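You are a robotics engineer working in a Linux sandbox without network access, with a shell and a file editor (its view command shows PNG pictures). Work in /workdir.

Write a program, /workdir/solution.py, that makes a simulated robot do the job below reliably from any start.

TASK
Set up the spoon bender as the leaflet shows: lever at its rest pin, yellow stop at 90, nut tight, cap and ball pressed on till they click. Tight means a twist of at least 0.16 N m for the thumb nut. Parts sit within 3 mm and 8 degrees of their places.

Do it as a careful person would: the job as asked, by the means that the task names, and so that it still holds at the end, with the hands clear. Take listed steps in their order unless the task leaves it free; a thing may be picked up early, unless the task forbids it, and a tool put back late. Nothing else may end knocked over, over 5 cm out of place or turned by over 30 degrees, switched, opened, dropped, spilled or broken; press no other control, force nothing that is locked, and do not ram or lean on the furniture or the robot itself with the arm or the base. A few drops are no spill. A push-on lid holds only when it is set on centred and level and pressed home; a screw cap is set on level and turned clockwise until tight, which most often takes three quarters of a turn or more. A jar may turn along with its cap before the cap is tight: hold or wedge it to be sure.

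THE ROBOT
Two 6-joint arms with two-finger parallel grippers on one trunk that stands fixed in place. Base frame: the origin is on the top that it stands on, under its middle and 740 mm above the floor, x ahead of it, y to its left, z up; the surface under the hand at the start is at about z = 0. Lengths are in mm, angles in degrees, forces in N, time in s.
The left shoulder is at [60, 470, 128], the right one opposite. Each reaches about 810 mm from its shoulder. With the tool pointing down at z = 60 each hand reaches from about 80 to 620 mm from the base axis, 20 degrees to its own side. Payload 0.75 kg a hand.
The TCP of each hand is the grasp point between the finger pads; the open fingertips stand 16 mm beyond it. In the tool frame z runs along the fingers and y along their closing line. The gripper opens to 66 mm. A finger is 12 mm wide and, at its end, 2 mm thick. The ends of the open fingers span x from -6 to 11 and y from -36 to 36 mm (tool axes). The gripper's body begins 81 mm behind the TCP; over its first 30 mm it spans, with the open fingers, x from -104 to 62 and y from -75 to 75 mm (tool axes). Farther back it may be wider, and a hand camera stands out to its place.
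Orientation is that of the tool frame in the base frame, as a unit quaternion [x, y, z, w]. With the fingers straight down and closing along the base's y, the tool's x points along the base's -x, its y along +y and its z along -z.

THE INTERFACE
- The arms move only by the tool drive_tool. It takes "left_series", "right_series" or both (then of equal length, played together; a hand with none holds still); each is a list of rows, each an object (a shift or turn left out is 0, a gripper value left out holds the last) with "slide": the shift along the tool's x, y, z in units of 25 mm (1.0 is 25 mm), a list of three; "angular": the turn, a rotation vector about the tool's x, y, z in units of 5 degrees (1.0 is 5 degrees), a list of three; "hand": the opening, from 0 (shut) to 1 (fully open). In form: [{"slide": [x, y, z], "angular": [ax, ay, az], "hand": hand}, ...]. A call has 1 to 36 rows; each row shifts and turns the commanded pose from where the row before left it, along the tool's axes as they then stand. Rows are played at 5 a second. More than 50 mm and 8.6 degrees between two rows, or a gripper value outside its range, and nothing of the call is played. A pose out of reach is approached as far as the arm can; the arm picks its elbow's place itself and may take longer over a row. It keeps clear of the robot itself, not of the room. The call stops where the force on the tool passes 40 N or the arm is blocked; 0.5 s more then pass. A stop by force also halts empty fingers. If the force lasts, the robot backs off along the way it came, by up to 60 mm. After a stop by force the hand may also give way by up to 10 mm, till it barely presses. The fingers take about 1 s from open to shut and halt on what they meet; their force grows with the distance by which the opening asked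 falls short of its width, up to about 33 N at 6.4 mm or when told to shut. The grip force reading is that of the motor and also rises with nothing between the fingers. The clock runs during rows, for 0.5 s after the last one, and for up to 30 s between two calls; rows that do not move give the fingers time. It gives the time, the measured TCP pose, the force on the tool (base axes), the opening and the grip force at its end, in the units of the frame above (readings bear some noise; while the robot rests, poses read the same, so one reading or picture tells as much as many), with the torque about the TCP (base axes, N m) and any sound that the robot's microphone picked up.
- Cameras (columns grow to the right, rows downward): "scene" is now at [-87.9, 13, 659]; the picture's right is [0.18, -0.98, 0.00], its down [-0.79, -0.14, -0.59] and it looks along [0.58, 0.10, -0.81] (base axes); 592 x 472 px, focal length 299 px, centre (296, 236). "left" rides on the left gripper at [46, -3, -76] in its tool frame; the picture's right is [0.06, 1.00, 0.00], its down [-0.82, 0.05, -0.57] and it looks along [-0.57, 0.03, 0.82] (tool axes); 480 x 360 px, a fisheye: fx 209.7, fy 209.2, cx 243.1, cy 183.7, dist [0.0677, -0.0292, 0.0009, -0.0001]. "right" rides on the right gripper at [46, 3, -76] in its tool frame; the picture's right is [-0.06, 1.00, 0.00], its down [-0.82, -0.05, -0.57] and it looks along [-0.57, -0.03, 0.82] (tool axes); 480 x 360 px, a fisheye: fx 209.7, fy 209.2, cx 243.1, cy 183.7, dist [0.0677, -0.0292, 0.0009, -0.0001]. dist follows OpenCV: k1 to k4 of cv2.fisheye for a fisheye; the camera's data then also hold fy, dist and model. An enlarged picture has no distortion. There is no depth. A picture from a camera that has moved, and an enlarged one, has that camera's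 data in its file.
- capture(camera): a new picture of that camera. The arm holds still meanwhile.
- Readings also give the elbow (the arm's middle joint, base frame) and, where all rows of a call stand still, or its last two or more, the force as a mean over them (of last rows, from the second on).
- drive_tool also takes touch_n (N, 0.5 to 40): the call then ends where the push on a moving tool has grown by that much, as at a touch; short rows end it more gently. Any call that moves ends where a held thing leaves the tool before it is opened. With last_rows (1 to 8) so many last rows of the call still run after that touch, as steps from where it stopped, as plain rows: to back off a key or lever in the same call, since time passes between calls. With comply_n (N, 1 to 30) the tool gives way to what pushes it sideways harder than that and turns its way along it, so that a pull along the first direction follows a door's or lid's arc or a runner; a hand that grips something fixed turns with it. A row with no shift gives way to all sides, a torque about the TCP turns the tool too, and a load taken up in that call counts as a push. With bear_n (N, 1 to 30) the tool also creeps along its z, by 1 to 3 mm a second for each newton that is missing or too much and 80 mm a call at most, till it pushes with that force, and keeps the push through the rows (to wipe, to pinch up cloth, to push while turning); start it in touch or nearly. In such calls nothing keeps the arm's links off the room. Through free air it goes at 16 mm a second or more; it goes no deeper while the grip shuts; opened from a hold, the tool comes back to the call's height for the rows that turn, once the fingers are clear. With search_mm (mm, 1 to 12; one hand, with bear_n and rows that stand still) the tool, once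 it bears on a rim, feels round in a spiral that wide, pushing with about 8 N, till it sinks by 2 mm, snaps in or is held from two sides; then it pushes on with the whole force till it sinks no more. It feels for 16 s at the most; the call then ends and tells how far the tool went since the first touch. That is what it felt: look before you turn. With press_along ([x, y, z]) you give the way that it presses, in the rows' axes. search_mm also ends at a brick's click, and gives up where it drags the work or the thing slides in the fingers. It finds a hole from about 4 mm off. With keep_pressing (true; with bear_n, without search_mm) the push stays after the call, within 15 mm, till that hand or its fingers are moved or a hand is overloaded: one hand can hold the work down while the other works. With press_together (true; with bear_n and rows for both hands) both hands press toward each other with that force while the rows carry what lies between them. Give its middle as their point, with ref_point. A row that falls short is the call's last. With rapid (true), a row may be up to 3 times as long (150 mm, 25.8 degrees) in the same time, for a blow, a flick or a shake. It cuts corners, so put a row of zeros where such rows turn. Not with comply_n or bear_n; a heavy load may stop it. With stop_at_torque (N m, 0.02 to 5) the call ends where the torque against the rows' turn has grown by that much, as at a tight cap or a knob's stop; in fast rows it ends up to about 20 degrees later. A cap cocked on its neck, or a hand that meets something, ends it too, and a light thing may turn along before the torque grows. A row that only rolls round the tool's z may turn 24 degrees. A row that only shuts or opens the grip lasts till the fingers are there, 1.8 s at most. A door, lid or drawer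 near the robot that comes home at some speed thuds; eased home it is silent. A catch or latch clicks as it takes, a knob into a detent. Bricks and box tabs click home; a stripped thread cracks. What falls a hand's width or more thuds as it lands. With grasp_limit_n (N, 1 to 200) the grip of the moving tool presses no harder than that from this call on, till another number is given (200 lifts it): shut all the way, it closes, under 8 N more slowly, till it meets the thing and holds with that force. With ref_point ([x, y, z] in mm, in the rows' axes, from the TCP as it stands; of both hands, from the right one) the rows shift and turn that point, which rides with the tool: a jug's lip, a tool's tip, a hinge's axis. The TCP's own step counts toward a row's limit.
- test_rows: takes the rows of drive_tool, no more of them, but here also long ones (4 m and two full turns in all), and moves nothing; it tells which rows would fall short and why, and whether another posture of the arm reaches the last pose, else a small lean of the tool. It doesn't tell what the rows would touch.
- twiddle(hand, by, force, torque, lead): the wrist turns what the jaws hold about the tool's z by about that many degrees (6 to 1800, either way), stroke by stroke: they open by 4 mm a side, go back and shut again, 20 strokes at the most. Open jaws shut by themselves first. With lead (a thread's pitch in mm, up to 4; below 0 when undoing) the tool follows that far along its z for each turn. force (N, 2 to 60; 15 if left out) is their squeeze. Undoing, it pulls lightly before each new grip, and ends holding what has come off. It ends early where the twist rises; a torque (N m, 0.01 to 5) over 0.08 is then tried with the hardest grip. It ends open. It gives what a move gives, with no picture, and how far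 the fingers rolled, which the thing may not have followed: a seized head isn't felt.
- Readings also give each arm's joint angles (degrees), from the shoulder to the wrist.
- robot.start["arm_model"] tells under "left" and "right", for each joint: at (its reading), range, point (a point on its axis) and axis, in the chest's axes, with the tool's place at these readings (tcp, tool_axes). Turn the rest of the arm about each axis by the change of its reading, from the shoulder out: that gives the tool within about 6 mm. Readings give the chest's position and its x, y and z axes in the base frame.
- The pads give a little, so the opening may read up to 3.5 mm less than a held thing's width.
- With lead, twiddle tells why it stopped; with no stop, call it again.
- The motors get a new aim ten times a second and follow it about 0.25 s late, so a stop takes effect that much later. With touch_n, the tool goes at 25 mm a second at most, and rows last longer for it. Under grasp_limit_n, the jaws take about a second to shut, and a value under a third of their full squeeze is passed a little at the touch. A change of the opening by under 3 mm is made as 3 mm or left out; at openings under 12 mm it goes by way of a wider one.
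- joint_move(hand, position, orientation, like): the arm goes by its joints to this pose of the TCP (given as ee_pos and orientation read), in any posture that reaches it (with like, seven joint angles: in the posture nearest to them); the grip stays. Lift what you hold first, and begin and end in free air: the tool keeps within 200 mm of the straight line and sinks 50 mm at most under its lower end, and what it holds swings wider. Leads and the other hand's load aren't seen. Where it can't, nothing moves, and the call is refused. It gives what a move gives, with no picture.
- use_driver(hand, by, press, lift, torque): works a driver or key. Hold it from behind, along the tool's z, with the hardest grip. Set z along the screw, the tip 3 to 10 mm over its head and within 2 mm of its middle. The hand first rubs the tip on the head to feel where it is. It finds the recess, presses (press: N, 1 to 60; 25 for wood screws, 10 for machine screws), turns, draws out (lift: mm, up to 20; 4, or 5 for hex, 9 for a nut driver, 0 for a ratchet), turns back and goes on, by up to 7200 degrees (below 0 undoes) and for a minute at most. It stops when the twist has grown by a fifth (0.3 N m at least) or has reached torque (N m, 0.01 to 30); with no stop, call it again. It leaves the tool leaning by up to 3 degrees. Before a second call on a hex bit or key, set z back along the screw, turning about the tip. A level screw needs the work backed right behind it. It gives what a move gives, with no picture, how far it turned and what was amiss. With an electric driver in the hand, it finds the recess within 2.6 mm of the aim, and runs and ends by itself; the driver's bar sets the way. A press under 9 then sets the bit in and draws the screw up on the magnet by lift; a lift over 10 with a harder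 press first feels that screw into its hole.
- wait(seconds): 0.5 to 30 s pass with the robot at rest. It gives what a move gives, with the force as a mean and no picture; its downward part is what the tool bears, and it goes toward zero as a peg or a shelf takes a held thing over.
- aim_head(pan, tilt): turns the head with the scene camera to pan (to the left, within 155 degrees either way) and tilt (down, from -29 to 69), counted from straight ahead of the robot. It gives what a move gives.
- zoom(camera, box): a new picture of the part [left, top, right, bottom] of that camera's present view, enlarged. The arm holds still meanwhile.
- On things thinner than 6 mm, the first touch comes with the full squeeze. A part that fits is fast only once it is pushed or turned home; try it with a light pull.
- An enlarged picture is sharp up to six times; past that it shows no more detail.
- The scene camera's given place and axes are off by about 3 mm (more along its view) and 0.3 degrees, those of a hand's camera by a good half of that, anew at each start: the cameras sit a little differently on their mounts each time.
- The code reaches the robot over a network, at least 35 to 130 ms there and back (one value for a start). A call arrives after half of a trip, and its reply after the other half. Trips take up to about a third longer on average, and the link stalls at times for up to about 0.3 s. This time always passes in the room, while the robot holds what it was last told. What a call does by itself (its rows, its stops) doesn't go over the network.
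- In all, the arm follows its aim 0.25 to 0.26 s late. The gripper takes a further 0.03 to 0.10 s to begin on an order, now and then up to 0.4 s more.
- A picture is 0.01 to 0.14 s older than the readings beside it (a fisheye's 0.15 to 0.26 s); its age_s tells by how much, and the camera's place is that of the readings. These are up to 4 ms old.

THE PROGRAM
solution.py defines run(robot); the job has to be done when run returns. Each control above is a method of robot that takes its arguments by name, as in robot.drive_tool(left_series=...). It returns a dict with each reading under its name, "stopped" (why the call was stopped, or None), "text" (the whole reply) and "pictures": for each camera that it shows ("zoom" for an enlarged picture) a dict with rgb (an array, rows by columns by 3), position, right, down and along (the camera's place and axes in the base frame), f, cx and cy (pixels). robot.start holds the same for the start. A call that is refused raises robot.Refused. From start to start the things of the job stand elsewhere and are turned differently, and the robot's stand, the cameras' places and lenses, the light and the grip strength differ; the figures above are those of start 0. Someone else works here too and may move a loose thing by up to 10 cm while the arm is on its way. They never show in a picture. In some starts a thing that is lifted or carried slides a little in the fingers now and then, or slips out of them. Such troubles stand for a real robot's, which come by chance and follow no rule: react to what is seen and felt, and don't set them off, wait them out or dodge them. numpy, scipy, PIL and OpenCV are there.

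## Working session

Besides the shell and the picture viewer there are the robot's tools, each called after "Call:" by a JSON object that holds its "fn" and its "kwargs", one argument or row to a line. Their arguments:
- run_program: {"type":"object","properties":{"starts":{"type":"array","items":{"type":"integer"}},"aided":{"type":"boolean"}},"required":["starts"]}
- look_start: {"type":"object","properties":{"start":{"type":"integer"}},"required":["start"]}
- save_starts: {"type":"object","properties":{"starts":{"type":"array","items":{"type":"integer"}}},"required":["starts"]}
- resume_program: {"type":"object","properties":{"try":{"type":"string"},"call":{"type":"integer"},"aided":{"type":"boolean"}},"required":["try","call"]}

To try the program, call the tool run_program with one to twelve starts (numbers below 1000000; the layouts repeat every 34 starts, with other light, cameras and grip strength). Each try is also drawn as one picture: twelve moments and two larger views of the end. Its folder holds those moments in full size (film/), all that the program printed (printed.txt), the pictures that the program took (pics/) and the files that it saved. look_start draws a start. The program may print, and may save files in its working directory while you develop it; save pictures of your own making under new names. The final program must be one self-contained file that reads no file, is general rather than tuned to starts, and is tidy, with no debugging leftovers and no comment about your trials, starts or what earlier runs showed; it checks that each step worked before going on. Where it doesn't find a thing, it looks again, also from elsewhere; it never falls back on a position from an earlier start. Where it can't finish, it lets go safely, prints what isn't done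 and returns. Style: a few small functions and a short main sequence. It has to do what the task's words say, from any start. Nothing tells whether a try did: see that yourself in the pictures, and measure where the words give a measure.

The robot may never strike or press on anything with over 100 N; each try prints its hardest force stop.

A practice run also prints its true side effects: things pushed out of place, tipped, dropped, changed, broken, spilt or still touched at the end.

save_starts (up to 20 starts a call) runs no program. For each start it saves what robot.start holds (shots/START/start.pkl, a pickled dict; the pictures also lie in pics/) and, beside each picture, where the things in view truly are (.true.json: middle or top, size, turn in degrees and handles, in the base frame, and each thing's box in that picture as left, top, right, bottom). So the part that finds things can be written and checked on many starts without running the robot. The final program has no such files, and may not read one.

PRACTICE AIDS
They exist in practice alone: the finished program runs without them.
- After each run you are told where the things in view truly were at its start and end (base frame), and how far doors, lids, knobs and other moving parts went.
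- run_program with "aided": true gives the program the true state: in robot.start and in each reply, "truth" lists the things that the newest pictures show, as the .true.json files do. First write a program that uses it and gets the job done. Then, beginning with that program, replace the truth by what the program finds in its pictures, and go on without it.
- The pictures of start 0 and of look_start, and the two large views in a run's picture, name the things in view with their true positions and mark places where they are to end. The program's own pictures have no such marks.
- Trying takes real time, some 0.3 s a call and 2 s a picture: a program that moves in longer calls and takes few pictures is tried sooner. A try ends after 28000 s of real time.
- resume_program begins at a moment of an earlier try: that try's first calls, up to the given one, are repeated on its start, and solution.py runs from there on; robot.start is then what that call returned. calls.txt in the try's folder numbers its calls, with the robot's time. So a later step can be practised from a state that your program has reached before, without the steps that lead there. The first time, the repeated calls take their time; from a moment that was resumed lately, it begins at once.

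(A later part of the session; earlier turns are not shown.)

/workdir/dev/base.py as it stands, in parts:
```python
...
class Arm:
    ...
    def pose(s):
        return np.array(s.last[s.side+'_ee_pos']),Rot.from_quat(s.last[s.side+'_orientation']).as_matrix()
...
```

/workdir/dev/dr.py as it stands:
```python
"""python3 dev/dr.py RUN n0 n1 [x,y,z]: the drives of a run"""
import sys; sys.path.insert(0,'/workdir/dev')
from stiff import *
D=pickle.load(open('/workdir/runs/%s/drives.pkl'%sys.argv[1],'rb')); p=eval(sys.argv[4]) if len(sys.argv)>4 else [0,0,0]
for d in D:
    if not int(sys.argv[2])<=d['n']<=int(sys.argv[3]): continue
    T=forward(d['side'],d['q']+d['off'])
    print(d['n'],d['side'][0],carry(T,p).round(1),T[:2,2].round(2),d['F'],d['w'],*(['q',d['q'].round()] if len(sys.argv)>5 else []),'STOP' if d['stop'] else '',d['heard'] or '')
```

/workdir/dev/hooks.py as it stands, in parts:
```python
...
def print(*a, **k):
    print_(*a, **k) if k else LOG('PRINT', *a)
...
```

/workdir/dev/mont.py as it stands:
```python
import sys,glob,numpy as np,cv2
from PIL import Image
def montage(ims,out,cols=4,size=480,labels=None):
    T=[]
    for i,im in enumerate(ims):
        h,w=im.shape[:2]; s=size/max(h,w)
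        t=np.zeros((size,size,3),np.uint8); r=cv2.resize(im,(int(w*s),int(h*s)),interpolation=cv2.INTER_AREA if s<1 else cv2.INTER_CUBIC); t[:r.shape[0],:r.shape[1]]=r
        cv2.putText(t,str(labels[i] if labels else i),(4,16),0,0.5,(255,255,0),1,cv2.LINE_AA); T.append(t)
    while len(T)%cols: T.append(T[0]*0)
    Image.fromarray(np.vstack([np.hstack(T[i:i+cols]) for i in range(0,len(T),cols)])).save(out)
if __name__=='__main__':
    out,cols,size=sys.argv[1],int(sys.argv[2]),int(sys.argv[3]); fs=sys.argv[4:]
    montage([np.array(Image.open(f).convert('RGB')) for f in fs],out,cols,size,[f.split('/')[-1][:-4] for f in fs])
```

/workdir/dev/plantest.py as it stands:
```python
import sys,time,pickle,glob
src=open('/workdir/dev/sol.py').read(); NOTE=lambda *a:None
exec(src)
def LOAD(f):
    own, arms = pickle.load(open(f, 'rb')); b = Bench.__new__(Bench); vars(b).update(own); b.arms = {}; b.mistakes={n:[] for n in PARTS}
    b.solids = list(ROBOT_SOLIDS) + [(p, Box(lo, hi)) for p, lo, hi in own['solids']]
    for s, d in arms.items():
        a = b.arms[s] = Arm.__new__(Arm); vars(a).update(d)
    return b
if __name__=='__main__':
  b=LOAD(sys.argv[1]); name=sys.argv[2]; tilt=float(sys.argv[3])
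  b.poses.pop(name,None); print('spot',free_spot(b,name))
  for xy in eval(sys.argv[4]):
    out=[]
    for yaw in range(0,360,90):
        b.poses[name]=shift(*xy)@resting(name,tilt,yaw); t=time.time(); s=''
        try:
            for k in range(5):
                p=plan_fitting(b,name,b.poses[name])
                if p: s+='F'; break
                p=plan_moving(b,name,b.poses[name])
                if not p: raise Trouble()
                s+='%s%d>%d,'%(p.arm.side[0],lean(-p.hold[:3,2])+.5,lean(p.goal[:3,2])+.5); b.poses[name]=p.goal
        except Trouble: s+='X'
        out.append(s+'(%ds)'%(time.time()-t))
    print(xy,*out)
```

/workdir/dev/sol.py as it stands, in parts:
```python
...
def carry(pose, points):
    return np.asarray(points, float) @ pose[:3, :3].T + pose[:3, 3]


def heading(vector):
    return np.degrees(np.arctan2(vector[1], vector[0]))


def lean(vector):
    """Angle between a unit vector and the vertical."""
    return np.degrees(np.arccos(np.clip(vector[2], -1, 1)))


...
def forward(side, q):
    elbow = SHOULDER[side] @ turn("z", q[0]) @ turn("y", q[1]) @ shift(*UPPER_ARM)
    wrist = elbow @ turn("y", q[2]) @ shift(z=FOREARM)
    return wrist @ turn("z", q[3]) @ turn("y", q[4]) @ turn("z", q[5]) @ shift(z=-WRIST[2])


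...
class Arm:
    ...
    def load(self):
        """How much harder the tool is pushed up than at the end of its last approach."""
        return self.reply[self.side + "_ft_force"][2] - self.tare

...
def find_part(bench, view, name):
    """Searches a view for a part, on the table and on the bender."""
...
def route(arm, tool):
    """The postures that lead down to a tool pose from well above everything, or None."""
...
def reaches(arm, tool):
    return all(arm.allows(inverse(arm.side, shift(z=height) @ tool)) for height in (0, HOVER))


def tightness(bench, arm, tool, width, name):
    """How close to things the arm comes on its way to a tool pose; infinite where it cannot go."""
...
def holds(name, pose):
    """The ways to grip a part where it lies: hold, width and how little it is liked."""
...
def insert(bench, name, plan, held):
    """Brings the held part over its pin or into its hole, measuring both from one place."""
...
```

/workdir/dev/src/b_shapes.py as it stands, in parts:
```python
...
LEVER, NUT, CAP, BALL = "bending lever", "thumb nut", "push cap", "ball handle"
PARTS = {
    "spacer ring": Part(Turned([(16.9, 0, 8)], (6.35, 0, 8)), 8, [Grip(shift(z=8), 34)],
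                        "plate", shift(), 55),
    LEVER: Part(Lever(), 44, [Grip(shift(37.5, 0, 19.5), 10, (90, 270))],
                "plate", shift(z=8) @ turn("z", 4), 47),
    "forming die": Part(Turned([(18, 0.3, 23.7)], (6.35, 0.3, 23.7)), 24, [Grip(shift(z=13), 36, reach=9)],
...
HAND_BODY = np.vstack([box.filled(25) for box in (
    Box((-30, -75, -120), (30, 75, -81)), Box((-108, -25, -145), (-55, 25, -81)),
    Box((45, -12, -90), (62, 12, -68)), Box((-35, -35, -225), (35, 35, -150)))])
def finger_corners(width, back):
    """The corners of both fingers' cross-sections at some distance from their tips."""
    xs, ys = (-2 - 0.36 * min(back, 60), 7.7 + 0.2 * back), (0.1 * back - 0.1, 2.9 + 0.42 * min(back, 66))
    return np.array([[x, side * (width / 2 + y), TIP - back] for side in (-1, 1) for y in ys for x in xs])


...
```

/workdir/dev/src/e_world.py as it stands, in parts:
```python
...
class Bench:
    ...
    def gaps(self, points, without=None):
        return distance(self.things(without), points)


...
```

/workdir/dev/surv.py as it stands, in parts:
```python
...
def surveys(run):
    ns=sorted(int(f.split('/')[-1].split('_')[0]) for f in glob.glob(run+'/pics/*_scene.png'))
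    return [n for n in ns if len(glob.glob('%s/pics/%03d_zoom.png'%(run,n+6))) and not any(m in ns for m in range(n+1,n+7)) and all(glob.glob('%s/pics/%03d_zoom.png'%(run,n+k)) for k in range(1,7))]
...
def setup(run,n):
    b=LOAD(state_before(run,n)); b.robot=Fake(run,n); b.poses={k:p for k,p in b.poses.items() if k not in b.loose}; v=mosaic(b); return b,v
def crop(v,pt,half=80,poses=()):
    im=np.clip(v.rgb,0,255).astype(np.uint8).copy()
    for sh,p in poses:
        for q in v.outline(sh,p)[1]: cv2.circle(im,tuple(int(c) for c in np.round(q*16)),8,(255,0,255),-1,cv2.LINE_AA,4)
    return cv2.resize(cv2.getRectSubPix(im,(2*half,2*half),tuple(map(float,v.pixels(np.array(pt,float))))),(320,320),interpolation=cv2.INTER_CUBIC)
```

```bash
cd /workdir; python3 dev/sum.py 026
```

```text
##### 026_start10
spacer ring 0 @30: <l 0/0> h0 h0 S-0.0 z-1.4
bending lever 0 @135: <l 0/0> h1 h1 S-0.3 z0.7 L4.77 L-0.53
forming die 0 @236: <l 0/0> #185 : DROP !!forming die is not in hand
forming die 1 @269: c(v34 0.14) z7.6 V[(die,(273,495,0,0))] <l 0/0> !!grip missed forming die
forming die 2 @317: V[(die,(234,405,0,0))] <l 0/0> h1 h1 S0.4 z0.3
thumb nut 0 @382: <l 0/0> h2 h1 S9.8||||||| #345 : tq|43 T(-133.7,0.06,0.38) z0.2 L-0.52
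roller 0 @550: <l 0/0> h1 L-0.57 h0 S0.2 L-0.50 z0.3
push cap 0 @601: <l 0/0> h1 L-0.35 h1 S1.0 L-0.39 z1.4 #452 snap P 18 [ 0.3 -0.49 -1.18] [1.2, -3.4, 21.8] L-0.36 z-0.1
ball handle 0 @662: <l 35/45> h2 h2 <l 0/0> h1 L-0.36(0.38) h1 S19.4~5 #522 left went: [-4.0, 4.6, -14.3], : sank S4.8 L-0.63 z1.7 #538 snap P 18 [ 0.51 -0.34 -1.18] [0.8, -2.6, 21.5] L-0.60 z0.6 L-0.56
angle stop 0 @796: <r 10/10> h2 h0 #575 : DROP <l 0/0> c(v90 0.13) !!angle stop is not where it was seen
angle stop 1 @876: c(v91 0.14) z16.1 V[(angle,(180,-38,5,80))] <r 55/28> h2r5 h1 <l 0/0> h2 h1 S15.8 #664 left went: [-0.2, -0.2, -14.7], : sank S0.9 z1.8
tall stop 0 @1011: <r 15/15> h2 h1 <l 0/0> h1 h1 S3.9 z0.0 L-0.79 !!The spoon bender is set up.
JUDGE spac 0.0 bend 1.0 form 0.0 thum 0.5 roll 0.5 push 0.5 ball 1.7 angl 0.2 tall 0.1
##### 026_start12
spacer ring 0 @34: <l 0/0> h2 h0 S-0.4 z0.6
bending lever 0 @148: <r 0/0> h1 h1 <l 0/0> h2 h1 S-1.7 z0.2 L3.22 L-1.07 L-0.54
forming die 0 @346: <l 0/0> c(v38 0.58) h4 h0 S0.1 z0.5
thumb nut 0 @412: <l 0/0> h0 h0(0.59) S9.3|94|||||| #336 : tq|270 T(-135.7,0.05,0.37) z0.1 L-0.53
roller 0 @580: <l 0/0> h1 L-0.61(0.40) h1 S0.0 L-0.64 z1.3
push cap 0 @637: <r 0/0> h1 h2 <l 0/0> h1 L-0.51 h1 S0.9 L-0.21 z1.3 #475 snap P 18 [ 0.65 0.08 -0.68] [-2.8, 2.0, 20.9] L-0.27 z-0.0
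ball handle 0 @768: !!no hand can get at ball handle
ball handle 1 @793: L-0.30 c(v73 0.18) z6.0~3 V[(handle,(558,-129,11,81))] !!no hand can get at ball handle
ball handle 2 @807: V[(handle,(558,-129,11,80))] <r 55/32> c(v91 0.39) !!fingers met something beside ball handle
ball handle 3 @876: L-0.35 c(v92 0.12) z0.2~3 V[(handle,(557,-129,11,81))] <r 100/24> c(v108 0.39) h14(0.42) !!ball handle is not where it should be in hand
ball handle 4 @997: V[(handle,(171,19,11,80))] <l 45/38> h4r5 h1 <l 0/0> h2 L-0.30 h1 S0.6 L-0.35 z1.2 #760 snap P 32 [ 1.86 -2.67 -0.31] [4.8, -8.4, 33.6] L-0.42 z-0.8 L-0.30
angle stop 0 @1347: <r 0/0> h2 h1 <l 0/0> h1 h2 S1.6 z1.4
tall stop 0 @1453: <r 0/0> h1 h1 <l 0/0> h0 h0 S2.8 z0.7 L-0.26 !!The spoon bender is set up.
JUDGE spac 0.0 bend 0.5 form 0.0 thum 0.5 roll 1.5 push 0.5 ball 0.7 angl 0.2 tall 0.1
##### 026_start5
spacer ring 0 @34: <l 0/0> h2 h1 S0.4 z-1.7
bending lever 0 @142: <l 0/0> h2 h1 S-0.8 z0.1 L5.74 L-0.17
forming die 0 @240: <l 0/0> h1 h1 S-0.8 z0.5
thumb nut 0 @304: <l 0/0> !!grip missed thumb nut
thumb nut 1 @332: c(v41 0.14) z3.8~2 V[(nut,(382,382,0,0))] <l 0/0> h0 h1 S9.3|118|||||| #296 : tq|231 T(-116.2,0.09,0.48) z0.5 L-0.24
roller 0 @528: <l 0/0> h1 L-0.25 h1 S-0.3 L-0.21 z0.7
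push cap 0 @591: <r 0/0> h1 h1 <l 0/0> h1 L31.37(0.36) h1 S-0.6 L-0.27 c(v69 0.39) z8.3~4 !!push cap is not fast on its seat
push cap 1 @702: L-0.13 c(v71 0.38) z0.2~4 V[(cap,(319,97,30,0))] <l 0/0> h2 L-0.21(0.40) h1 S11.8 #480 left went: [0.7, -1.7, 0.0] S11.7~3 #481 left went: [-1.1, 0.1, 0.0] S11.7~3 L7.52(0.44) h1 S12.0 #493 left went: [11.7, -9.7, -12.1], : sank S-0.8~17 L-0.52 h0 S11.9 #508 left went: [1.3, -2.0, 0.0] S11.9~4 #509 left went: [-1.8, 1.1, 0.1] S12.0 L8.20(0.40) h0 S11.7 #521 left went: [12.0, -7.7, -12.4], : sank S-0.6~17 !!push cap does not go in
push cap 2 @924: V[(cap,(166,-47,0,0))] <l 0/0> h1 L-0.63(0.39) h1 S11.4 #581 left went: [1.2, -1.5, 0.0] S11.3~3 #582 left went: [-1.3, -0.5, 0.0] S11.3~3 L-0.69 h1 S11.3 #594 left went: [1.3, -1.7, 0.0] S11.3~3 #595 left went: [-2.4, 1.2, 0.0] S11.3 L-0.62 h1 S11.1 #608 left went: [0.3, -0.9, -0.2] S10.6~2 #610 left went: [-1.3, 0.5, 0.0] S10.7~3 L-0.63(0.43) h0 S11.1 #622 left went: [-0.4, -2.7, -0.1] S11.0~4 #623 left went: [-1.7, 1.3, -0.1] S11.0~4 !!push cap does not go in
push cap 3 @1174: L-0.68(0.42) c(v105 0.29) z-0.1~4 V[(cap,(167,-47,0,0))] <l 0/0> h1 L-0.45 h1 S11.2 #688 left went: [1.1, -1.7, 0.0] S11.2~3 #689 left went: [-2.1, 1.8, -0.1] S11.2 L-0.43 h0 S11.5 #701 left went: [1.4, -1.6, 0.0] S11.3~3 #702 left went: [-2.3, 2.2, -0.1] S11.4 L-0.41 h0 S11.5 #714 left went: [1.7, -1.9, 0.0] S11.6~3 #715 left went: [-1.4, 0.7, 0.0] S11.1 L-0.39 h0 S11.3 #727 left went: [1.1, -1.2, 0.0] S11.3~3 #728 left went: [-2.4, 2.0, -0.1] S11.3 !!push cap does not go in
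push cap 4 @1437: V[(cap,(168,-49,0,0))] <l 0/0> h1 L-0.56 h1 S9.4 #786 left went: [2.4, -2.1, -0.1] S8.9~4 #787 left went: [2.3, -2.4, -0.2] S8.9~7 L-0.59 h0 S9.6 #799 left went: [2.0, -1.9, -0.2] S9.0~4 #800 left went: [3.3, -7.5, -9.9], : sank S-0.7~13 L-0.97 h1 S10.3 #813 left went: [2.1, -2.1, -0.1] S10.1~4 #814 left went: [1.6, -2.0, -0.1] S9.9~7 L-0.87 h0 S10.1 #826 left went: [1.6, -2.2, -0.1] S9.8~3 #827 left went: [1.1, -2.1, 0.0] S10.0~6 !!push cap does not go in
push cap 5 @1680: L-0.62 c(v139 0.38) z0.1~4 V[(cap,(167,-48,0,0))] <l 0/0> h1 L31.72(0.30) !!lever is not seen on its post
push cap 6 @1764: V[(cap,(167,-48,0,0))] <l 0/0> h1 L31.82(0.27) !!lever is not seen on its post
push cap 7 @1832: L-0.59(0.43) c(v153 0.33) z3.9~2 V[(cap,(167,-48,0,0))] <l 0/0> c(v157 0.43) h8(0.52) L10.87(0.33) h1(0.53) S-0.2 L-0.71 c(v162 0.22) z2.3~3 !!push cap is not fast on its seat
push cap 8 @1904: V[(cap,(437,57,0,0))] <l 10/10> h5 h2 <l 0/0> h3 L-0.58 h1 S11.5 #1069 left went: [1.5, -2.2, 0.1] S11.6~4 #1070 left went: [-1.7, 1.9, -0.1] S11.4 L-0.54 h0 S11.8 #1082 left went: [-1.4, 0.4, 0.0] S11.7 #1083 left went: [1.4, -1.5, 0.0] S11.6 L-0.51 h0 S11.8 #1095 left went: [-1.9, 0.5, 0.0] S11.9 #1097 left went: [1.5, -1.6, 0.0] S12.1 L-0.48 h1 S11.9 #1109 left went: [-1.6, 0.4, 0.0] S11.9 #1111 left went: [1.5, -1.9, 0.0] S11.8 !!push cap does not go in
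push cap 9 @2212: L-0.63 c(v183 0.33) z5.6~5 V[(cap,(167,-48,0,0))] <l 0/0> c(v187 0.36) !!push cap is not where it was seen !!Not done: push cap, ball handle, angle stop, tall stop
##### 026_start6
spacer ring 0 @33: <l 25/25> h1 h2 <l 0/0> h1 h1 S-0.1 z0.1
bending lever 0 @212: <l 0/0> h2 h3 S-1.9~3 z0.5 L0.04
forming die 0 @282: <l 0/0> h1 h1 S-0.4 z-0.3
thumb nut 0 @334: <l 0/0> h0(0.59) h1 S9.0|117|||||| #282 : tq|241 T(-141.6,0.07,0.4) z0.6 L0.01
roller 0 @509: <l 0/0> h1 L-0.04 h1 S32.8 #333 left went: [0.0, 1.2, -32.8], : sank S-0.4 L-0.02 z0.6
push cap 0 @565: <l 0/0> h1 L0.06 h3 S0.4 L0.04 z1.7 #385 snap P 18 [ 0.25 -0.73 -1.54] [0.0, -2.3, 22.6] L0.03 z1.1
ball handle 0 @626: <r 47/36> c(v66 0.49) h5(0.53) h6r4 <l 0/0> h3 L0.02 h2 S0.6 L0.22 z0.4 #473 snap P 18 [-0.95 0.04 0.81] [-3.1, 4.3, 19.6] L0.23 z-1.0 L0.27 L-0.98 L-0.40
angle stop 0 @814: <l 20/20> h2 h1 S15.2 #560 left went: [-0.3, 0.6, -14.7], : sank S0.4 z0.5
tall stop 0 @867: <r 0/0> h2 h1 <l 0/0> h2 h1 S0.1 z0.8 L-0.46 !!The spoon bender is set up.
JUDGE spac 0.0 bend 1.0 form 0.0 thum 0.5 roll 0.5 push 0.5 ball 0.7 angl 0.2 tall 0.1
##### 026_start8
spacer ring 0 @31: <l 20/20> !!grip missed spacer ring #55 left upper arm leant on something, up to 17 N #56 left upper arm leant on something, up to 18 N
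spacer ring 1 @108: c(v16 0.13) z45.6~2 <l 20/20> h2 h1 S0.4 z-1.4
bending lever 0 @228: <l 0/0> h1 h1 S-0.8 z0.3 L2.07 L-1.06 L0.27 L-0.58
forming die 0 @397: <l 0/0> h2 h0 S-0.1 z0.5
thumb nut 0 @456: <l 0/0> h2(0.54) h1(0.58) S9.0|115|||||| #378 : tq|273 T(-121.9,0.04,0.34) z0.1 L-0.23
roller 0 @634: <l 0/0> h2 L-0.61(0.43) h1 S33.3 #434 left went: [-0.2, 0.2, -33.4], : sank S0.0 L-0.59 z0.4
push cap 0 @689: <r 0/0> h2 h0 <l 0/0> h2 L-0.60 h1 S1.0 L-0.61 z1.4 #520 snap P 18 [ 0.78 -0.44 -0.72] [1.0, -1.0, 23.6] L-0.66 z0.8
ball handle 0 @804: <r 55/25> h1 h1 <l 0/0> h3 L-0.57 h1 S0.7 L-0.80 z0.3 #608 snap P 18 [ 0.57 -0.06 0.14] [2.4, -4.6, 22.0] L-0.80 z-0.9 L-0.72
angle stop 0 @943: <r 80/1> h1 h2r6 <r 45/34> h3r7 h1 <l 0/0> h1 h1 S16.0 #717 left went: [-0.7, 0.6, -15.1], : sank S1.2 z1.5
tall stop 0 @1131: <r 10/10> c(v104 0.53) h2 h0 <l 0/0> h2 h2 S-0.2 z-0.0 L-0.81 !!The spoon bender is set up.
JUDGE spac 0.0 bend 1.0 form 0.0 thum 0.5 roll 1.0 push 1.0 ball 1.7 angl 0.2 tall 0.1
```

```bash
cd /workdir; shopt -s nullglob; grep -n "lever 31\|lever 7\.\|lever 8\.\|lever 10" runs/026_start5/log.txt | head; R=runs/026_start5; python3 dev/mont.py view/m.png 4 380 $R/v06[5-8]*.jpg $R/v075*.jpg $R/v076*.jpg $R/v07[89]*.jpg runs/026_start12/v091*.jpg runs/026_start12/v10[89]*.jpg runs/026_start6/v066*.jpg; sed -n '/spacer ring 0/,/spacer ring 1/p' runs/026_start8/log.txt | cut -c1-250; python3 dev/dr.py 026_start8 37 60 [0,0,0] q
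```

```text
104:  lever 31.37 v67 sup 0.36
130:  lever 7.52 v81 sup 0.44
144:  lever 8.20 v87 sup 0.40
284:  lever 31.72 v146 sup 0.30
293:  lever 31.82 v152 sup 0.27
305:  lever 10.87 v160 sup 0.33
== spacer ring 0 t 31.1
survey {'handle': (332, -196, 11, 80), 'cap': (214, -190, 0, 0), 'angle': (391, -66, 5, 80), 'nut': (315, 339, 0, 0), 'ring': (141, 338, 0, 0), 'lever': (195, -38, 0, 0), 'roller': (86, 165, 0, 0), 'die': (333, 439, 0, 0), 'stop': (511, -79, -1, 0)} 
 take left w 34 slant 20 tilt 20 to [276.66 127.67  30.  ] 0
  close v15 sup 0.75
  moved [ 3.61  0.72 -1.73] [-0.  0. -0.]
PRINT the grip missed the spacer ring
   # 55 {'the left upper arm leant on something, up to 17 N': ''}
   # 56 {'the left upper arm leant on something, up to 18 N': ''}
state 57 spacer ring
== spacer ring 1 t 108.2Traceback (most recent call last):
  File "/workdir/dev/dr.py", line 4, in <module>
    D=pickle.load(open('/workdir/runs/%s/drives.pkl'%sys.argv[1],'rb')); p=eval(sys.argv[4]) if len(sys.argv)>4 else [0,0,0]
                                                                           ~~~~^^^^^^^^^^^^^
  File "<string>", line 1, in <module>
NameError: name 'q' is not defined
```

View /workdir/view/m.png

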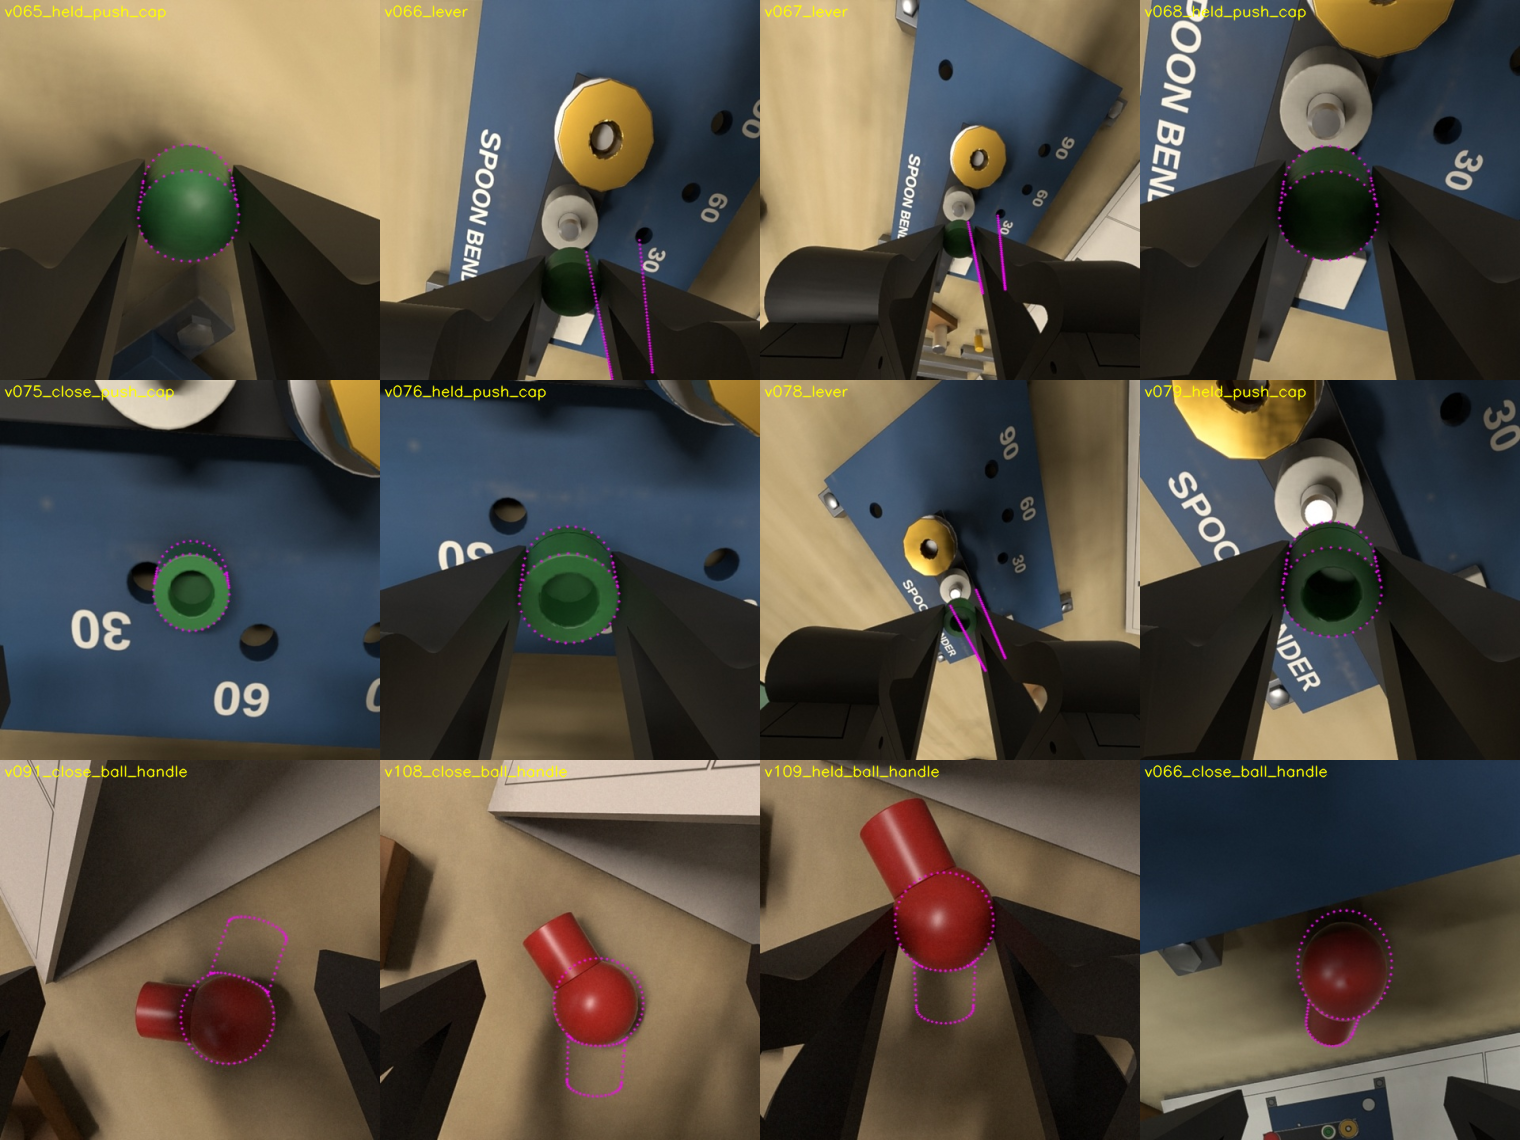

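```bash
cd /workdir; python3 dev/dr.py 026_start8 37 72 "[0,0,0]" q | cut -c1-140; python3 - <<'E'
import sys,pickle; sys.path.insert(0,'dev')
import numpy as np
np.set_printoptions(suppress=True,precision=1)
own,arms=pickle.load(open('runs/026_start8/state_57.pkl','rb'))
for p,lo,hi in own['solids']: print(p[:3,3])
E
```

```text
37 l [314.1 434.5 244. ] [0.01 0.01] [1.3, -0.5, 0.4] 66.0 q [ -8. -20. 108.   0.  93.   2.]  
38 l [149.  333.8  79.1] [-0.3   0.16] [3.3, -2.3, 0.1] 66.0 q [-48. -16. 140.  -7.  77. -14.]  
40 l [148.6 333.8  79.4] [-0.3   0.16] [0.6, -1.6, 1.2] 45.0 q [-48. -16. 140.  -7.  76. -14.]  
41 l [148.5 328.2  53.9] [-0.29  0.17] [0.7, -0.2, 3.0] 45.0 q [-49. -11. 142.  -7.  70. -14.]  
42 l [148.  329.7  41. ] [-0.3   0.17] [0.8, -1.2, 2.4] 45.0 q [-49.  -9. 143.  -7.  67. -13.]  
43 l [149.3 332.1  36. ] [-0.3   0.17] [0.1, -0.9, 2.3] 45.0 q [-49.  -9. 144.  -7.  66. -13.]  
44 l [149.9 333.7  30.7] [-0.3   0.17] [-0.6, -1.2, 2.9] 45.0 q [-48.  -8. 144.  -7.  65. -13.]  
45 l [149.6 335.2  29.4] [-0.3   0.17] [-0.1, -1.3, 1.5] 45.0 q [-48.  -8. 145.  -7.  64. -12.]  
46 l [150.7 335.4  26.6] [-0.3   0.17] [0.1, -1.3, 1.5] 45.0 q [-48.  -7. 145.  -7.  64. -12.]  
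47 l [150.3 336.1  24.7] [-0.29  0.17] [-0.1, -1.0, 2.5] 45.0 q [-48.  -7. 145.  -7.  63. -12.]  
48 l [151.  335.8  22. ] [-0.29  0.18] [1.3, 0.0, 1.8] 45.0 q [-48.  -6. 145.  -7.  63. -12.]  
49 l [151.2 335.2  20.1] [-0.29  0.17] [1.2, -0.3, 1.5] 45.0 q [-48.  -6. 145.  -7.  62. -12.]  
50 l [150.2 336.   18.1] [-0.29  0.17] [0.3, -0.7, 2.2] 45.0 q [-48.  -6. 145.  -7.  61. -12.]  
51 l [150.2 335.9  17.6] [-0.29  0.17] [1.7, 1.4, 8.9] 44.7 q [-48.  -6. 145.  -7.  61. -12.]  
52 l [150.2 335.8  17.6] [-0.29  0.17] [1.9, 1.3, 14.6] 44.7 q [-48.  -6. 145.  -7.  61. -12.]  
53 l [149.7 335.2  17.5] [-0.3   0.17] [1.1, 0.1, 15.7] 0.0 q [-48.  -6. 145.  -7.  61. -12.]  
54 l [151.4 338.   17.7] [-0.29  0.18] [3.7, 2.8, 4.7] 44.7 q [-48.  -6. 145.  -6.  61. -12.]  
55 l [146.6 338.2 157.5] [-0.32  0.2 ] [1.7, -1.8, -5.2] 45.5 q [-48. -22. 129.  -6.  96. -15.]  
56 l [289.  209.7 205.7] [ 0.01 -0.01] [-3.0, 5.0, -3.1] 45.5 q [-48.  -2.  98.   0.  86. -16.]  
57 l [317.9 432.  242.6] [0.01 0.  ] [4.5, -1.4, 2.3] 45.5 q [ -8. -19. 107.   0.  93.   1.]  
58 l [277.3 131.7 113.6] [ 0.   -0.01] [1.4, -0.8, 1.6] 45.5 q [-57.  11.  98.  -0.  71. 139.]  
61 l [250.2 173.7 191.1] [-0.01  0.01] [2.7, -5.4, 1.9] 45.5 q [-57.  -0.  98.  -0.  85. 140.]  
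62 l [310.2 433.  242.9] [0.01 0.01] [2.2, -0.6, 0.6] 45.5 q [ -8. -20. 108.   0.  93.   2.]  
70 l [309.8 433.4 242.5] [0.01 0.01] [2.1, -0.4, 1.7] 66.0 q [ -8. -20. 108.   1.  93.   2.]  
71 l [ 95.8 298.7  78.6] [-0.1   0.32] [1.2, -3.5, -0.7] 66.0 q [-76. -12. 137.  -1.  77.   0.]  
[405. 195.   0.]
[ 465. -535.    0.]
[665.   0.   0.]
[  0. 574.   0.]
```

View /workdir/runs/026_start8/film.png

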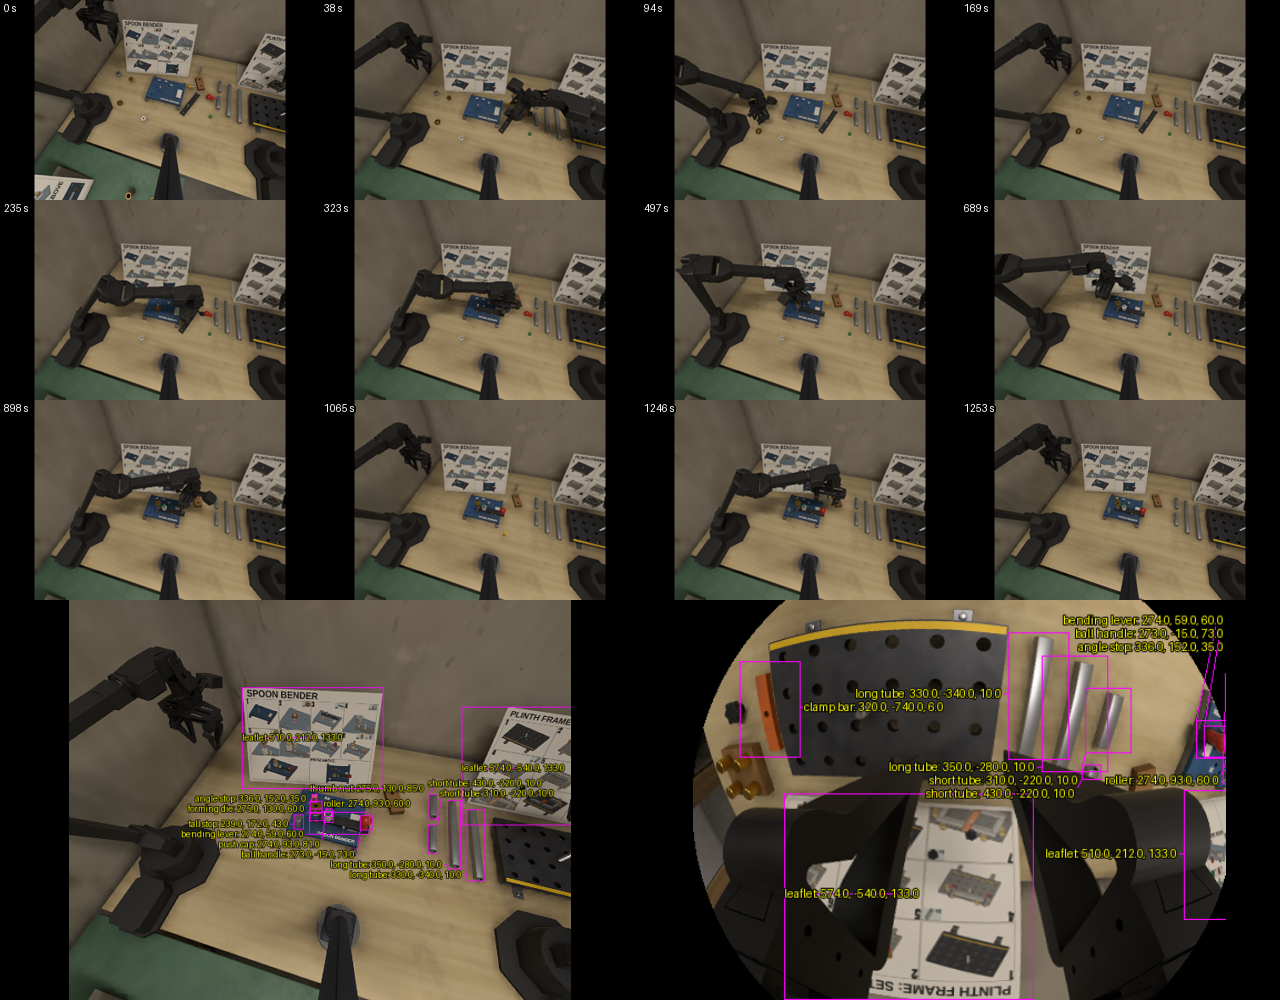

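```bash
cd /workdir; python3 dev/dr.py 026_start10 513 527 "[2.5,0,43]" | cut -c1-110; python3 dev/dr.py 026_start10 565 579 "[0,0,0]" | cut -c1-110; grep -A12 "angle stop 0" runs/026_start10/log.txt | cut -c1-160;  python3 dev/dr.py 026_start10 182 186 "[0,0,0]" | cut -c1-110
```

```text
514 l [318.3  36.1 103.5] [0.   0.02] [5.6, -8.8, 1.1] 30.4  
515 l [320.2  33.1  95.1] [0.01 0.  ] [4.2, -7.5, 0.0] 30.4  
516 l [324.2  29.4  91. ] [ 0.03 -0.01] [1.5, -3.1, 1.8] 30.4  
517 l [328.7  34.5  74.2] [ 0.03 -0.01] [0.9, -4.3, 0.8] 30.4  
518 l [329.9  34.1  70.2] [ 0.03 -0.01] [-4.9, 6.3, -1.0] 30.4  
519 l [333.2  31.8  66.1] [ 0.03 -0.01] [-3.8, 6.6, -1.7] 30.4  
520 l [335.4  28.3  65.6] [ 0.04 -0.02] [0.1, -0.6, 1.9] 30.4  
521 l [335.7  28.2  63. ] [ 0.04 -0.02] [0.2, -3.2, 11.1] 30.4  
522 l [332.1  31.9  48.5] [ 0.05 -0.05] [1.2, -2.1, 1.6] 30.4 STOP 
523 l [332.4  31.5  48.5] [ 0.05 -0.05] [0.8, 0.3, 7.4] 30.4  
524 l [332.9  31.1  48.6] [ 0.05 -0.05] [-0.7, 0.4, -3.1] 30.1  
525 l [332.8  30.5  48.9] [ 0.05 -0.05] [-0.7, 0.5, -1.9] 42.2  
526 l [333.4  29.8 104.8] [ 0.05 -0.05] [0.1, -0.6, -2.0] 42.2  
565 r [492.9 -48.9  35. ] [0.17 0.11] [1.6, 1.4, 1.9] 27.0  
566 r [492.2 -49.2  32.6] [0.17 0.11] [-3.5, -2.4, 2.8] 14.6  
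567 r [490.7 -51.4  72.9] [0.14 0.08] [-0.6, -0.6, -3.5] 14.6  
569 r [ 311.6 -222.7  206.3] [0.02 0.02] [5.1, 4.3, 1.0] 14.6  
570 r [173.2 -22.4 106.1] [0.14 0.1 ] [1.2, 0.5, 0.5] 14.6  
572 r [187.9 -24.7  84.8] [0.16 0.1 ] [-0.4, 0.2, 1.9] 14.6  
573 r [188.8 -23.3  66.4] [0.17 0.09] [0.2, 0.2, 1.4] 14.6  
574 r [182.2 -22.2  57.8] [0.17 0.09] [0.2, 0.7, 1.9] 14.6  
575 r [180.9 -21.6  48.6] [0.17 0.09] [-0.9, 0.3, 2.1] 0.0 STOP 
576 r [180.9 -21.1  48.3] [0.17 0.09] [0.0, 0.2, 1.5] 0.0  
577 r [178.2 -20.1  43.8] [0.17 0.1 ] [0.3, 0.8, 3.1] 0.0  
578 r [178.  -20.2  38.9] [0.17 0.1 ] [0.2, 0.6, 2.4] 0.0  
579 r [177.8 -20.8  35.3] [0.17 0.1 ] [1.1, 0.3, 1.5] 0.0  
== angle stop 0 t 796.2
 take right w 16 slant 10 tilt 10 to [180.  -20.   -0.6] 0
  close v87 sup 0.70
  moved [ 0.46  1.89 -2.03] [ 0.   -0.01 -0.  ]
  held v88 sup 0.90 [-4.86  0.02 36.11] [-1.48 -0.43  1.3   1.2  -0.5  -0.  ] w 14.6
  held v89 sup 0.86 [-4.74 -0.25 35.86] [-0.08  0.27  0.27 -0.01 -0.02  0.  ] w 14.6
   # 575 {'stopped in row 2 (right hand)': 'the held thing left the tool; the commanded pose is now the measured o'}
 take left w 16 slant 0 tilt 0 to [393.46 200.58  14.  ] 0
  close v90 sup 0.13
PRINT the angle stop is not where it was seen
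state 590 angle stop
== angle stop 1 t 876.0
  close v91 sup 0.14
182 l [291.5 487.   22.6] [-0. -0.] [0.4, 1.2, 1.6] 46.8  
183 l [291.2 487.   21. ] [ 0. -0.] [1.5, 0.1, 1.3] 46.8  
184 l [291.6 487.   20.7] [0. 0.] [0.8, 0.9, 2.1] 35.0  
185 l [284.9 485.5  74. ] [-0.02 -0.01] [-1.2, 0.3, 0.1] 0.0 STOP 
186 l [284.  485.  158.1] [-0.04 -0.01] [-0.5, 0.0, -2.3] 0.0  
```

```bash
cd /workdir; export OMP_NUM_THREADS=1 OPENBLAS_NUM_THREADS=1; cat > /tmp/s.py <<'E'
import sys; sys.path.insert(0,'/workdir/dev')
from surv import *
out=[]
for run,name,pt in (('runs/026_start12',BALL,(578,-140,15)),('runs/026_start5',BALL,(605,-170,15)),('runs/026_start8',BALL,(330,-169,15))):
    n=surveys(run)[0]; b,v=setup(run,n); f=find_part(b,v,name); print(run,f.support,f.pose[:3,3],heading(f.pose[:2,2]))
    out+=[crop(v,pt,60),crop(v,pt,60,[(PARTS[name].shape,f.pose)])]
Image.fromarray(np.vstack([np.hstack(out[::2]),np.hstack(out[1::2])])).save('view/m.png')
E
python3 /tmp/s.py
```

```text
runs/026_start12 0.8345323741007195 [ 558.40224289 -128.89180742   10.73702286] -35.23802737434967
runs/026_start5 0.8518518518518519 [ 623.72625105 -175.71357081   10.88127221] 173.28669221020394
runs/026_start8 0.8686868686868687 [ 331.98759118 -195.50939632   10.81990917] 87.57829071790242
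```

View /workdir/view/m.png

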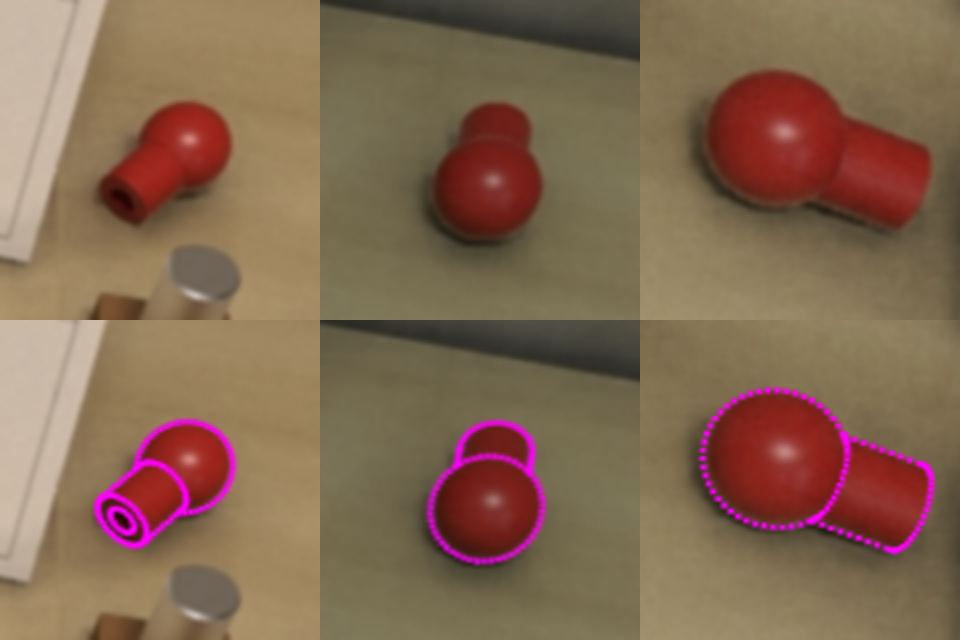

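```bash
cd /workdir; export OMP_NUM_THREADS=1 OPENBLAS_NUM_THREADS=1; grep -n "^state" runs/026_start12/log.txt | grep ball | head -2; cat > /tmp/s.py <<'E'
import sys,collections; sys.path.insert(0,'/workdir/dev')
from plantest import *
np.set_printoptions(suppress=True,precision=2,linewidth=200)
n=[l.split()[1] for l in open('runs/026_start12/log.txt') if l.startswith('state') and 'ball' in l][0]
b=LOAD('runs/026_start12/state_%s.pkl'%n); pose=b.poses[BALL]; arm=b.arms['right']
print(pose[:3,3],pose[:3,2],[p[:3,3] for p,_ in b.solids[3:]], arm.offsets)
for hold,w,cost in holds(BALL,pose):
    tool=pose@hold
    if reaches(arm,tool):
        ps=route(arm,tool); ps=np.linspace(ps[:-1], ps[1:], 4, axis=1)[:, 1:].reshape(-1, 6)
        g=[]
        for k,q in enumerate(ps):
            p=forward(arm.side,q); ends=np.vstack([finger_corners(w+11 if k>5 else 66, back) for back in (0, 6, 13, 21, 30, 40, 52, 66, 82)])
            g.append((b.gaps(carry(p,ends),BALL).min(), b.gaps(carry(p,HAND_BODY),BALL).min(),carry(p,HAND_BODY)[:,2].min()))
        print(w,'slant %.0f tilt %.0f'%(lean(-hold[:3,2]),lean(-tool[:3,2])),'cost %.0f'%cost,'T %.0f'%tightness(b,arm,tool,w+11,BALL),np.min(g,0),np.argmin(g,0))
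E
python3 /tmp/s.py | sort -k7 -n | awk 'NR<60'
```

```text
105:state 481 ball handle
108:state 482 ball handle
[ 558.4  -128.89   10.74] [ 0.81 -0.57  0.16] [array([520., 110.,   0.]), array([ 515., -540.,    0.]), array([720.,   0.,   0.]), array([  0., 576.,   0.])] [ 1.53  1.11 -0.68 -5.47  0.33 -2.58]
33 slant 80 tilt 13 cost 26 T inf [ -5.11 -12.65  86.41] [5 8 8]
33 slant 80 tilt 13 cost 26 T inf [-6.47 -8.86 86.44] [5 8 8]
33 slant 85 tilt 14 cost 27 T inf [ -5.74 -10.83  83.67] [5 8 8]
33 slant 85 tilt 14 cost 27 T inf [-4.74 -8.76 82.72] [5 7 8]
33 slant 90 tilt 16 cost 29 T inf [ -6.92 -12.42  76.89] [5 8 8]
33 slant 90 tilt 16 cost 29 T inf [ -7.45 -14.41  78.13] [7 8 8]
33 slant 95 tilt 19 cost 33 T inf [ -7.9  -13.11  70.84] [5 8 8]
33 slant 95 tilt 19 cost 33 T inf [ -9.81 -10.32  67.43] [8 8 8]
33 slant 100 tilt 23 cost 37 T inf [-12.6  -12.73  56.35] [8 8 8]
33 slant 115 tilt 35 cost 37 T inf [-25.64 -32.75  44.76] [8 8 8]
33 slant 115 tilt 35 cost 37 T inf [-29.02 -34.66  26.14] [8 8 8]
33 slant 100 tilt 23 cost 38 T inf [ -8.79 -10.42  64.28] [7 7 8]
33 slant 105 tilt 28 cost 42 T inf [-15.3  -12.75  44.84] [8 8 8]
33 slant 120 tilt 40 cost 42 T inf [-27.17 -31.69  36.63] [8 8 8]
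33 slant 120 tilt 40 cost 42 T inf [-30.31 -30.31  13.77] [8 8 8]
33 slant 105 tilt 28 cost 43 T inf [-11.1  -14.3   57.27] [8 8 8]
33 slant 110 tilt 32 cost 46 T inf [-16.34 -10.48  33.  ] [8 8 8]
33 slant 125 tilt 45 cost 47 T inf [-28.49 -27.47  28.34] [8 8 8]
33 slant 125 tilt 45 cost 47 T inf [-31.12 -26.46   1.42] [8 8 8]
33 slant 110 tilt 32 cost 48 T inf [-13.74 -10.5   49.85] [8 8 8]
33 slant 115 tilt 37 cost 51 T inf [-16.72 -11.82  20.93] [8 8 8]
33 slant 115 tilt 37 cost 52 T inf [-16.26 -12.35  42.09] [8 8 8]
33 slant 130 tilt 50 cost 52 T inf [-29.57 -23.78  19.96] [8 8 8]
33 slant 130 tilt 50 cost 52 T inf [-32.16 -23.13 -10.82] [8 8 8]
33 slant 120 tilt 41 cost 55 T inf [-17.66  -7.81   8.7 ] [8 8 8]
33 slant 120 tilt 41 cost 57 T inf [-18.63  -8.38  34.03] [8 8 8]
33 slant 125 tilt 46 cost 59 T inf [-18.92  -4.25  -3.4 ] [8 8 8]
33 slant 125 tilt 46 cost 61 T inf [-19.6   -4.55  25.75] [8 8 8]
50 slant 90 tilt 12 cost 62 T inf [ -1.27 -42.43  81.03] [8 8 8]
33 slant 130 tilt 51 cost 64 T inf [-20.56  -2.81 -15.35] [8 8 8]
33 slant 130 tilt 51 cost 64 T inf [-20.95  -3.7   17.3 ] [8 8 8]
50 slant 90 tilt 16 cost 66 T inf [  1.25 -33.08  74.78] [8 8 8]
33 slant 105 tilt 24 cost 69 T inf [-17.08 -30.7   53.15] [5 8 8]
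33 slant 103 tilt 23 cost 70 T inf [-15.83 -16.51  55.25] [8 8 8]
33 slant 103 tilt 23 cost 70 T inf [-16.63 -19.68  64.06] [5 8 8]
50 slant 90 tilt 20 cost 70 T inf [  3.87 -23.88  68.12] [8 8 8]
22 slant 110 tilt 30 cost 72 T inf [-18.93 -22.08  36.12] [8 8 8]
22 slant 110 tilt 30 cost 72 T inf [-22.09 -24.15  50.37] [8 8 8]
33 slant 109 tilt 29 cost 74 T inf [-15.51 -24.53  41.03] [7 8 8]
33 slant 109 tilt 29 cost 74 T inf [-19.05 -27.08  55.07] [8 8 8]
33 slant 108 tilt 28 cost 75 T inf [-16.22 -12.69  56.53] [8 8 8]
33 slant 108 tilt 28 cost 75 T inf [-16.39  -9.86  43.23] [8 8 8]
50 slant 90 tilt 25 cost 75 T inf [  4.17 -14.81  61.19] [8 8 8]
50 slant 90 tilt 25 cost 75 T inf [-2.1   5.39 51.03] [8 8 8]
22 slant 115 tilt 35 cost 77 T inf [-19.01 -17.2   23.75] [8 8 8]
22 slant 115 tilt 35 cost 77 T inf [-21.65 -18.93  42.37] [8 8 8]
33 slant 114 tilt 34 cost 78 T inf [-17.11 -18.8   28.71] [8 8 8]
33 slant 114 tilt 34 cost 78 T inf [-17.91 -21.    47.13] [8 8 8]
33 slant 112 tilt 33 cost 80 T inf [-14.73  -3.65  30.99] [7 8 8]
33 slant 112 tilt 33 cost 80 T inf [-14.81  -6.11  48.68] [7 8 8]
50 slant 90 tilt 29 cost 80 T inf [-4.57 10.52 39.17] [8 8 8]
50 slant 90 tilt 29 cost 81 T inf [ 0.53 -6.09 53.83] [8 8 8]
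22 slant 120 tilt 40 cost 82 T inf [-21.52 -14.17  34.13] [8 8 8]
22 slant 120 tilt 40 cost 82 T inf [-21.58 -12.79  11.28] [8 8 8]
33 slant 119 tilt 39 cost 83 T inf [-17.89 -13.56  16.28] [8 8 8]
33 slant 119 tilt 39 cost 83 T inf [-18.12 -15.39  38.94] [8 8 8]
33 slant 116 tilt 38 cost 84 T inf [-14.87  -7.95  40.58] [8 8 8]
33 slant 116 tilt 38 cost 84 T inf [-14.99  -2.95  18.62] [8 8 8]
```

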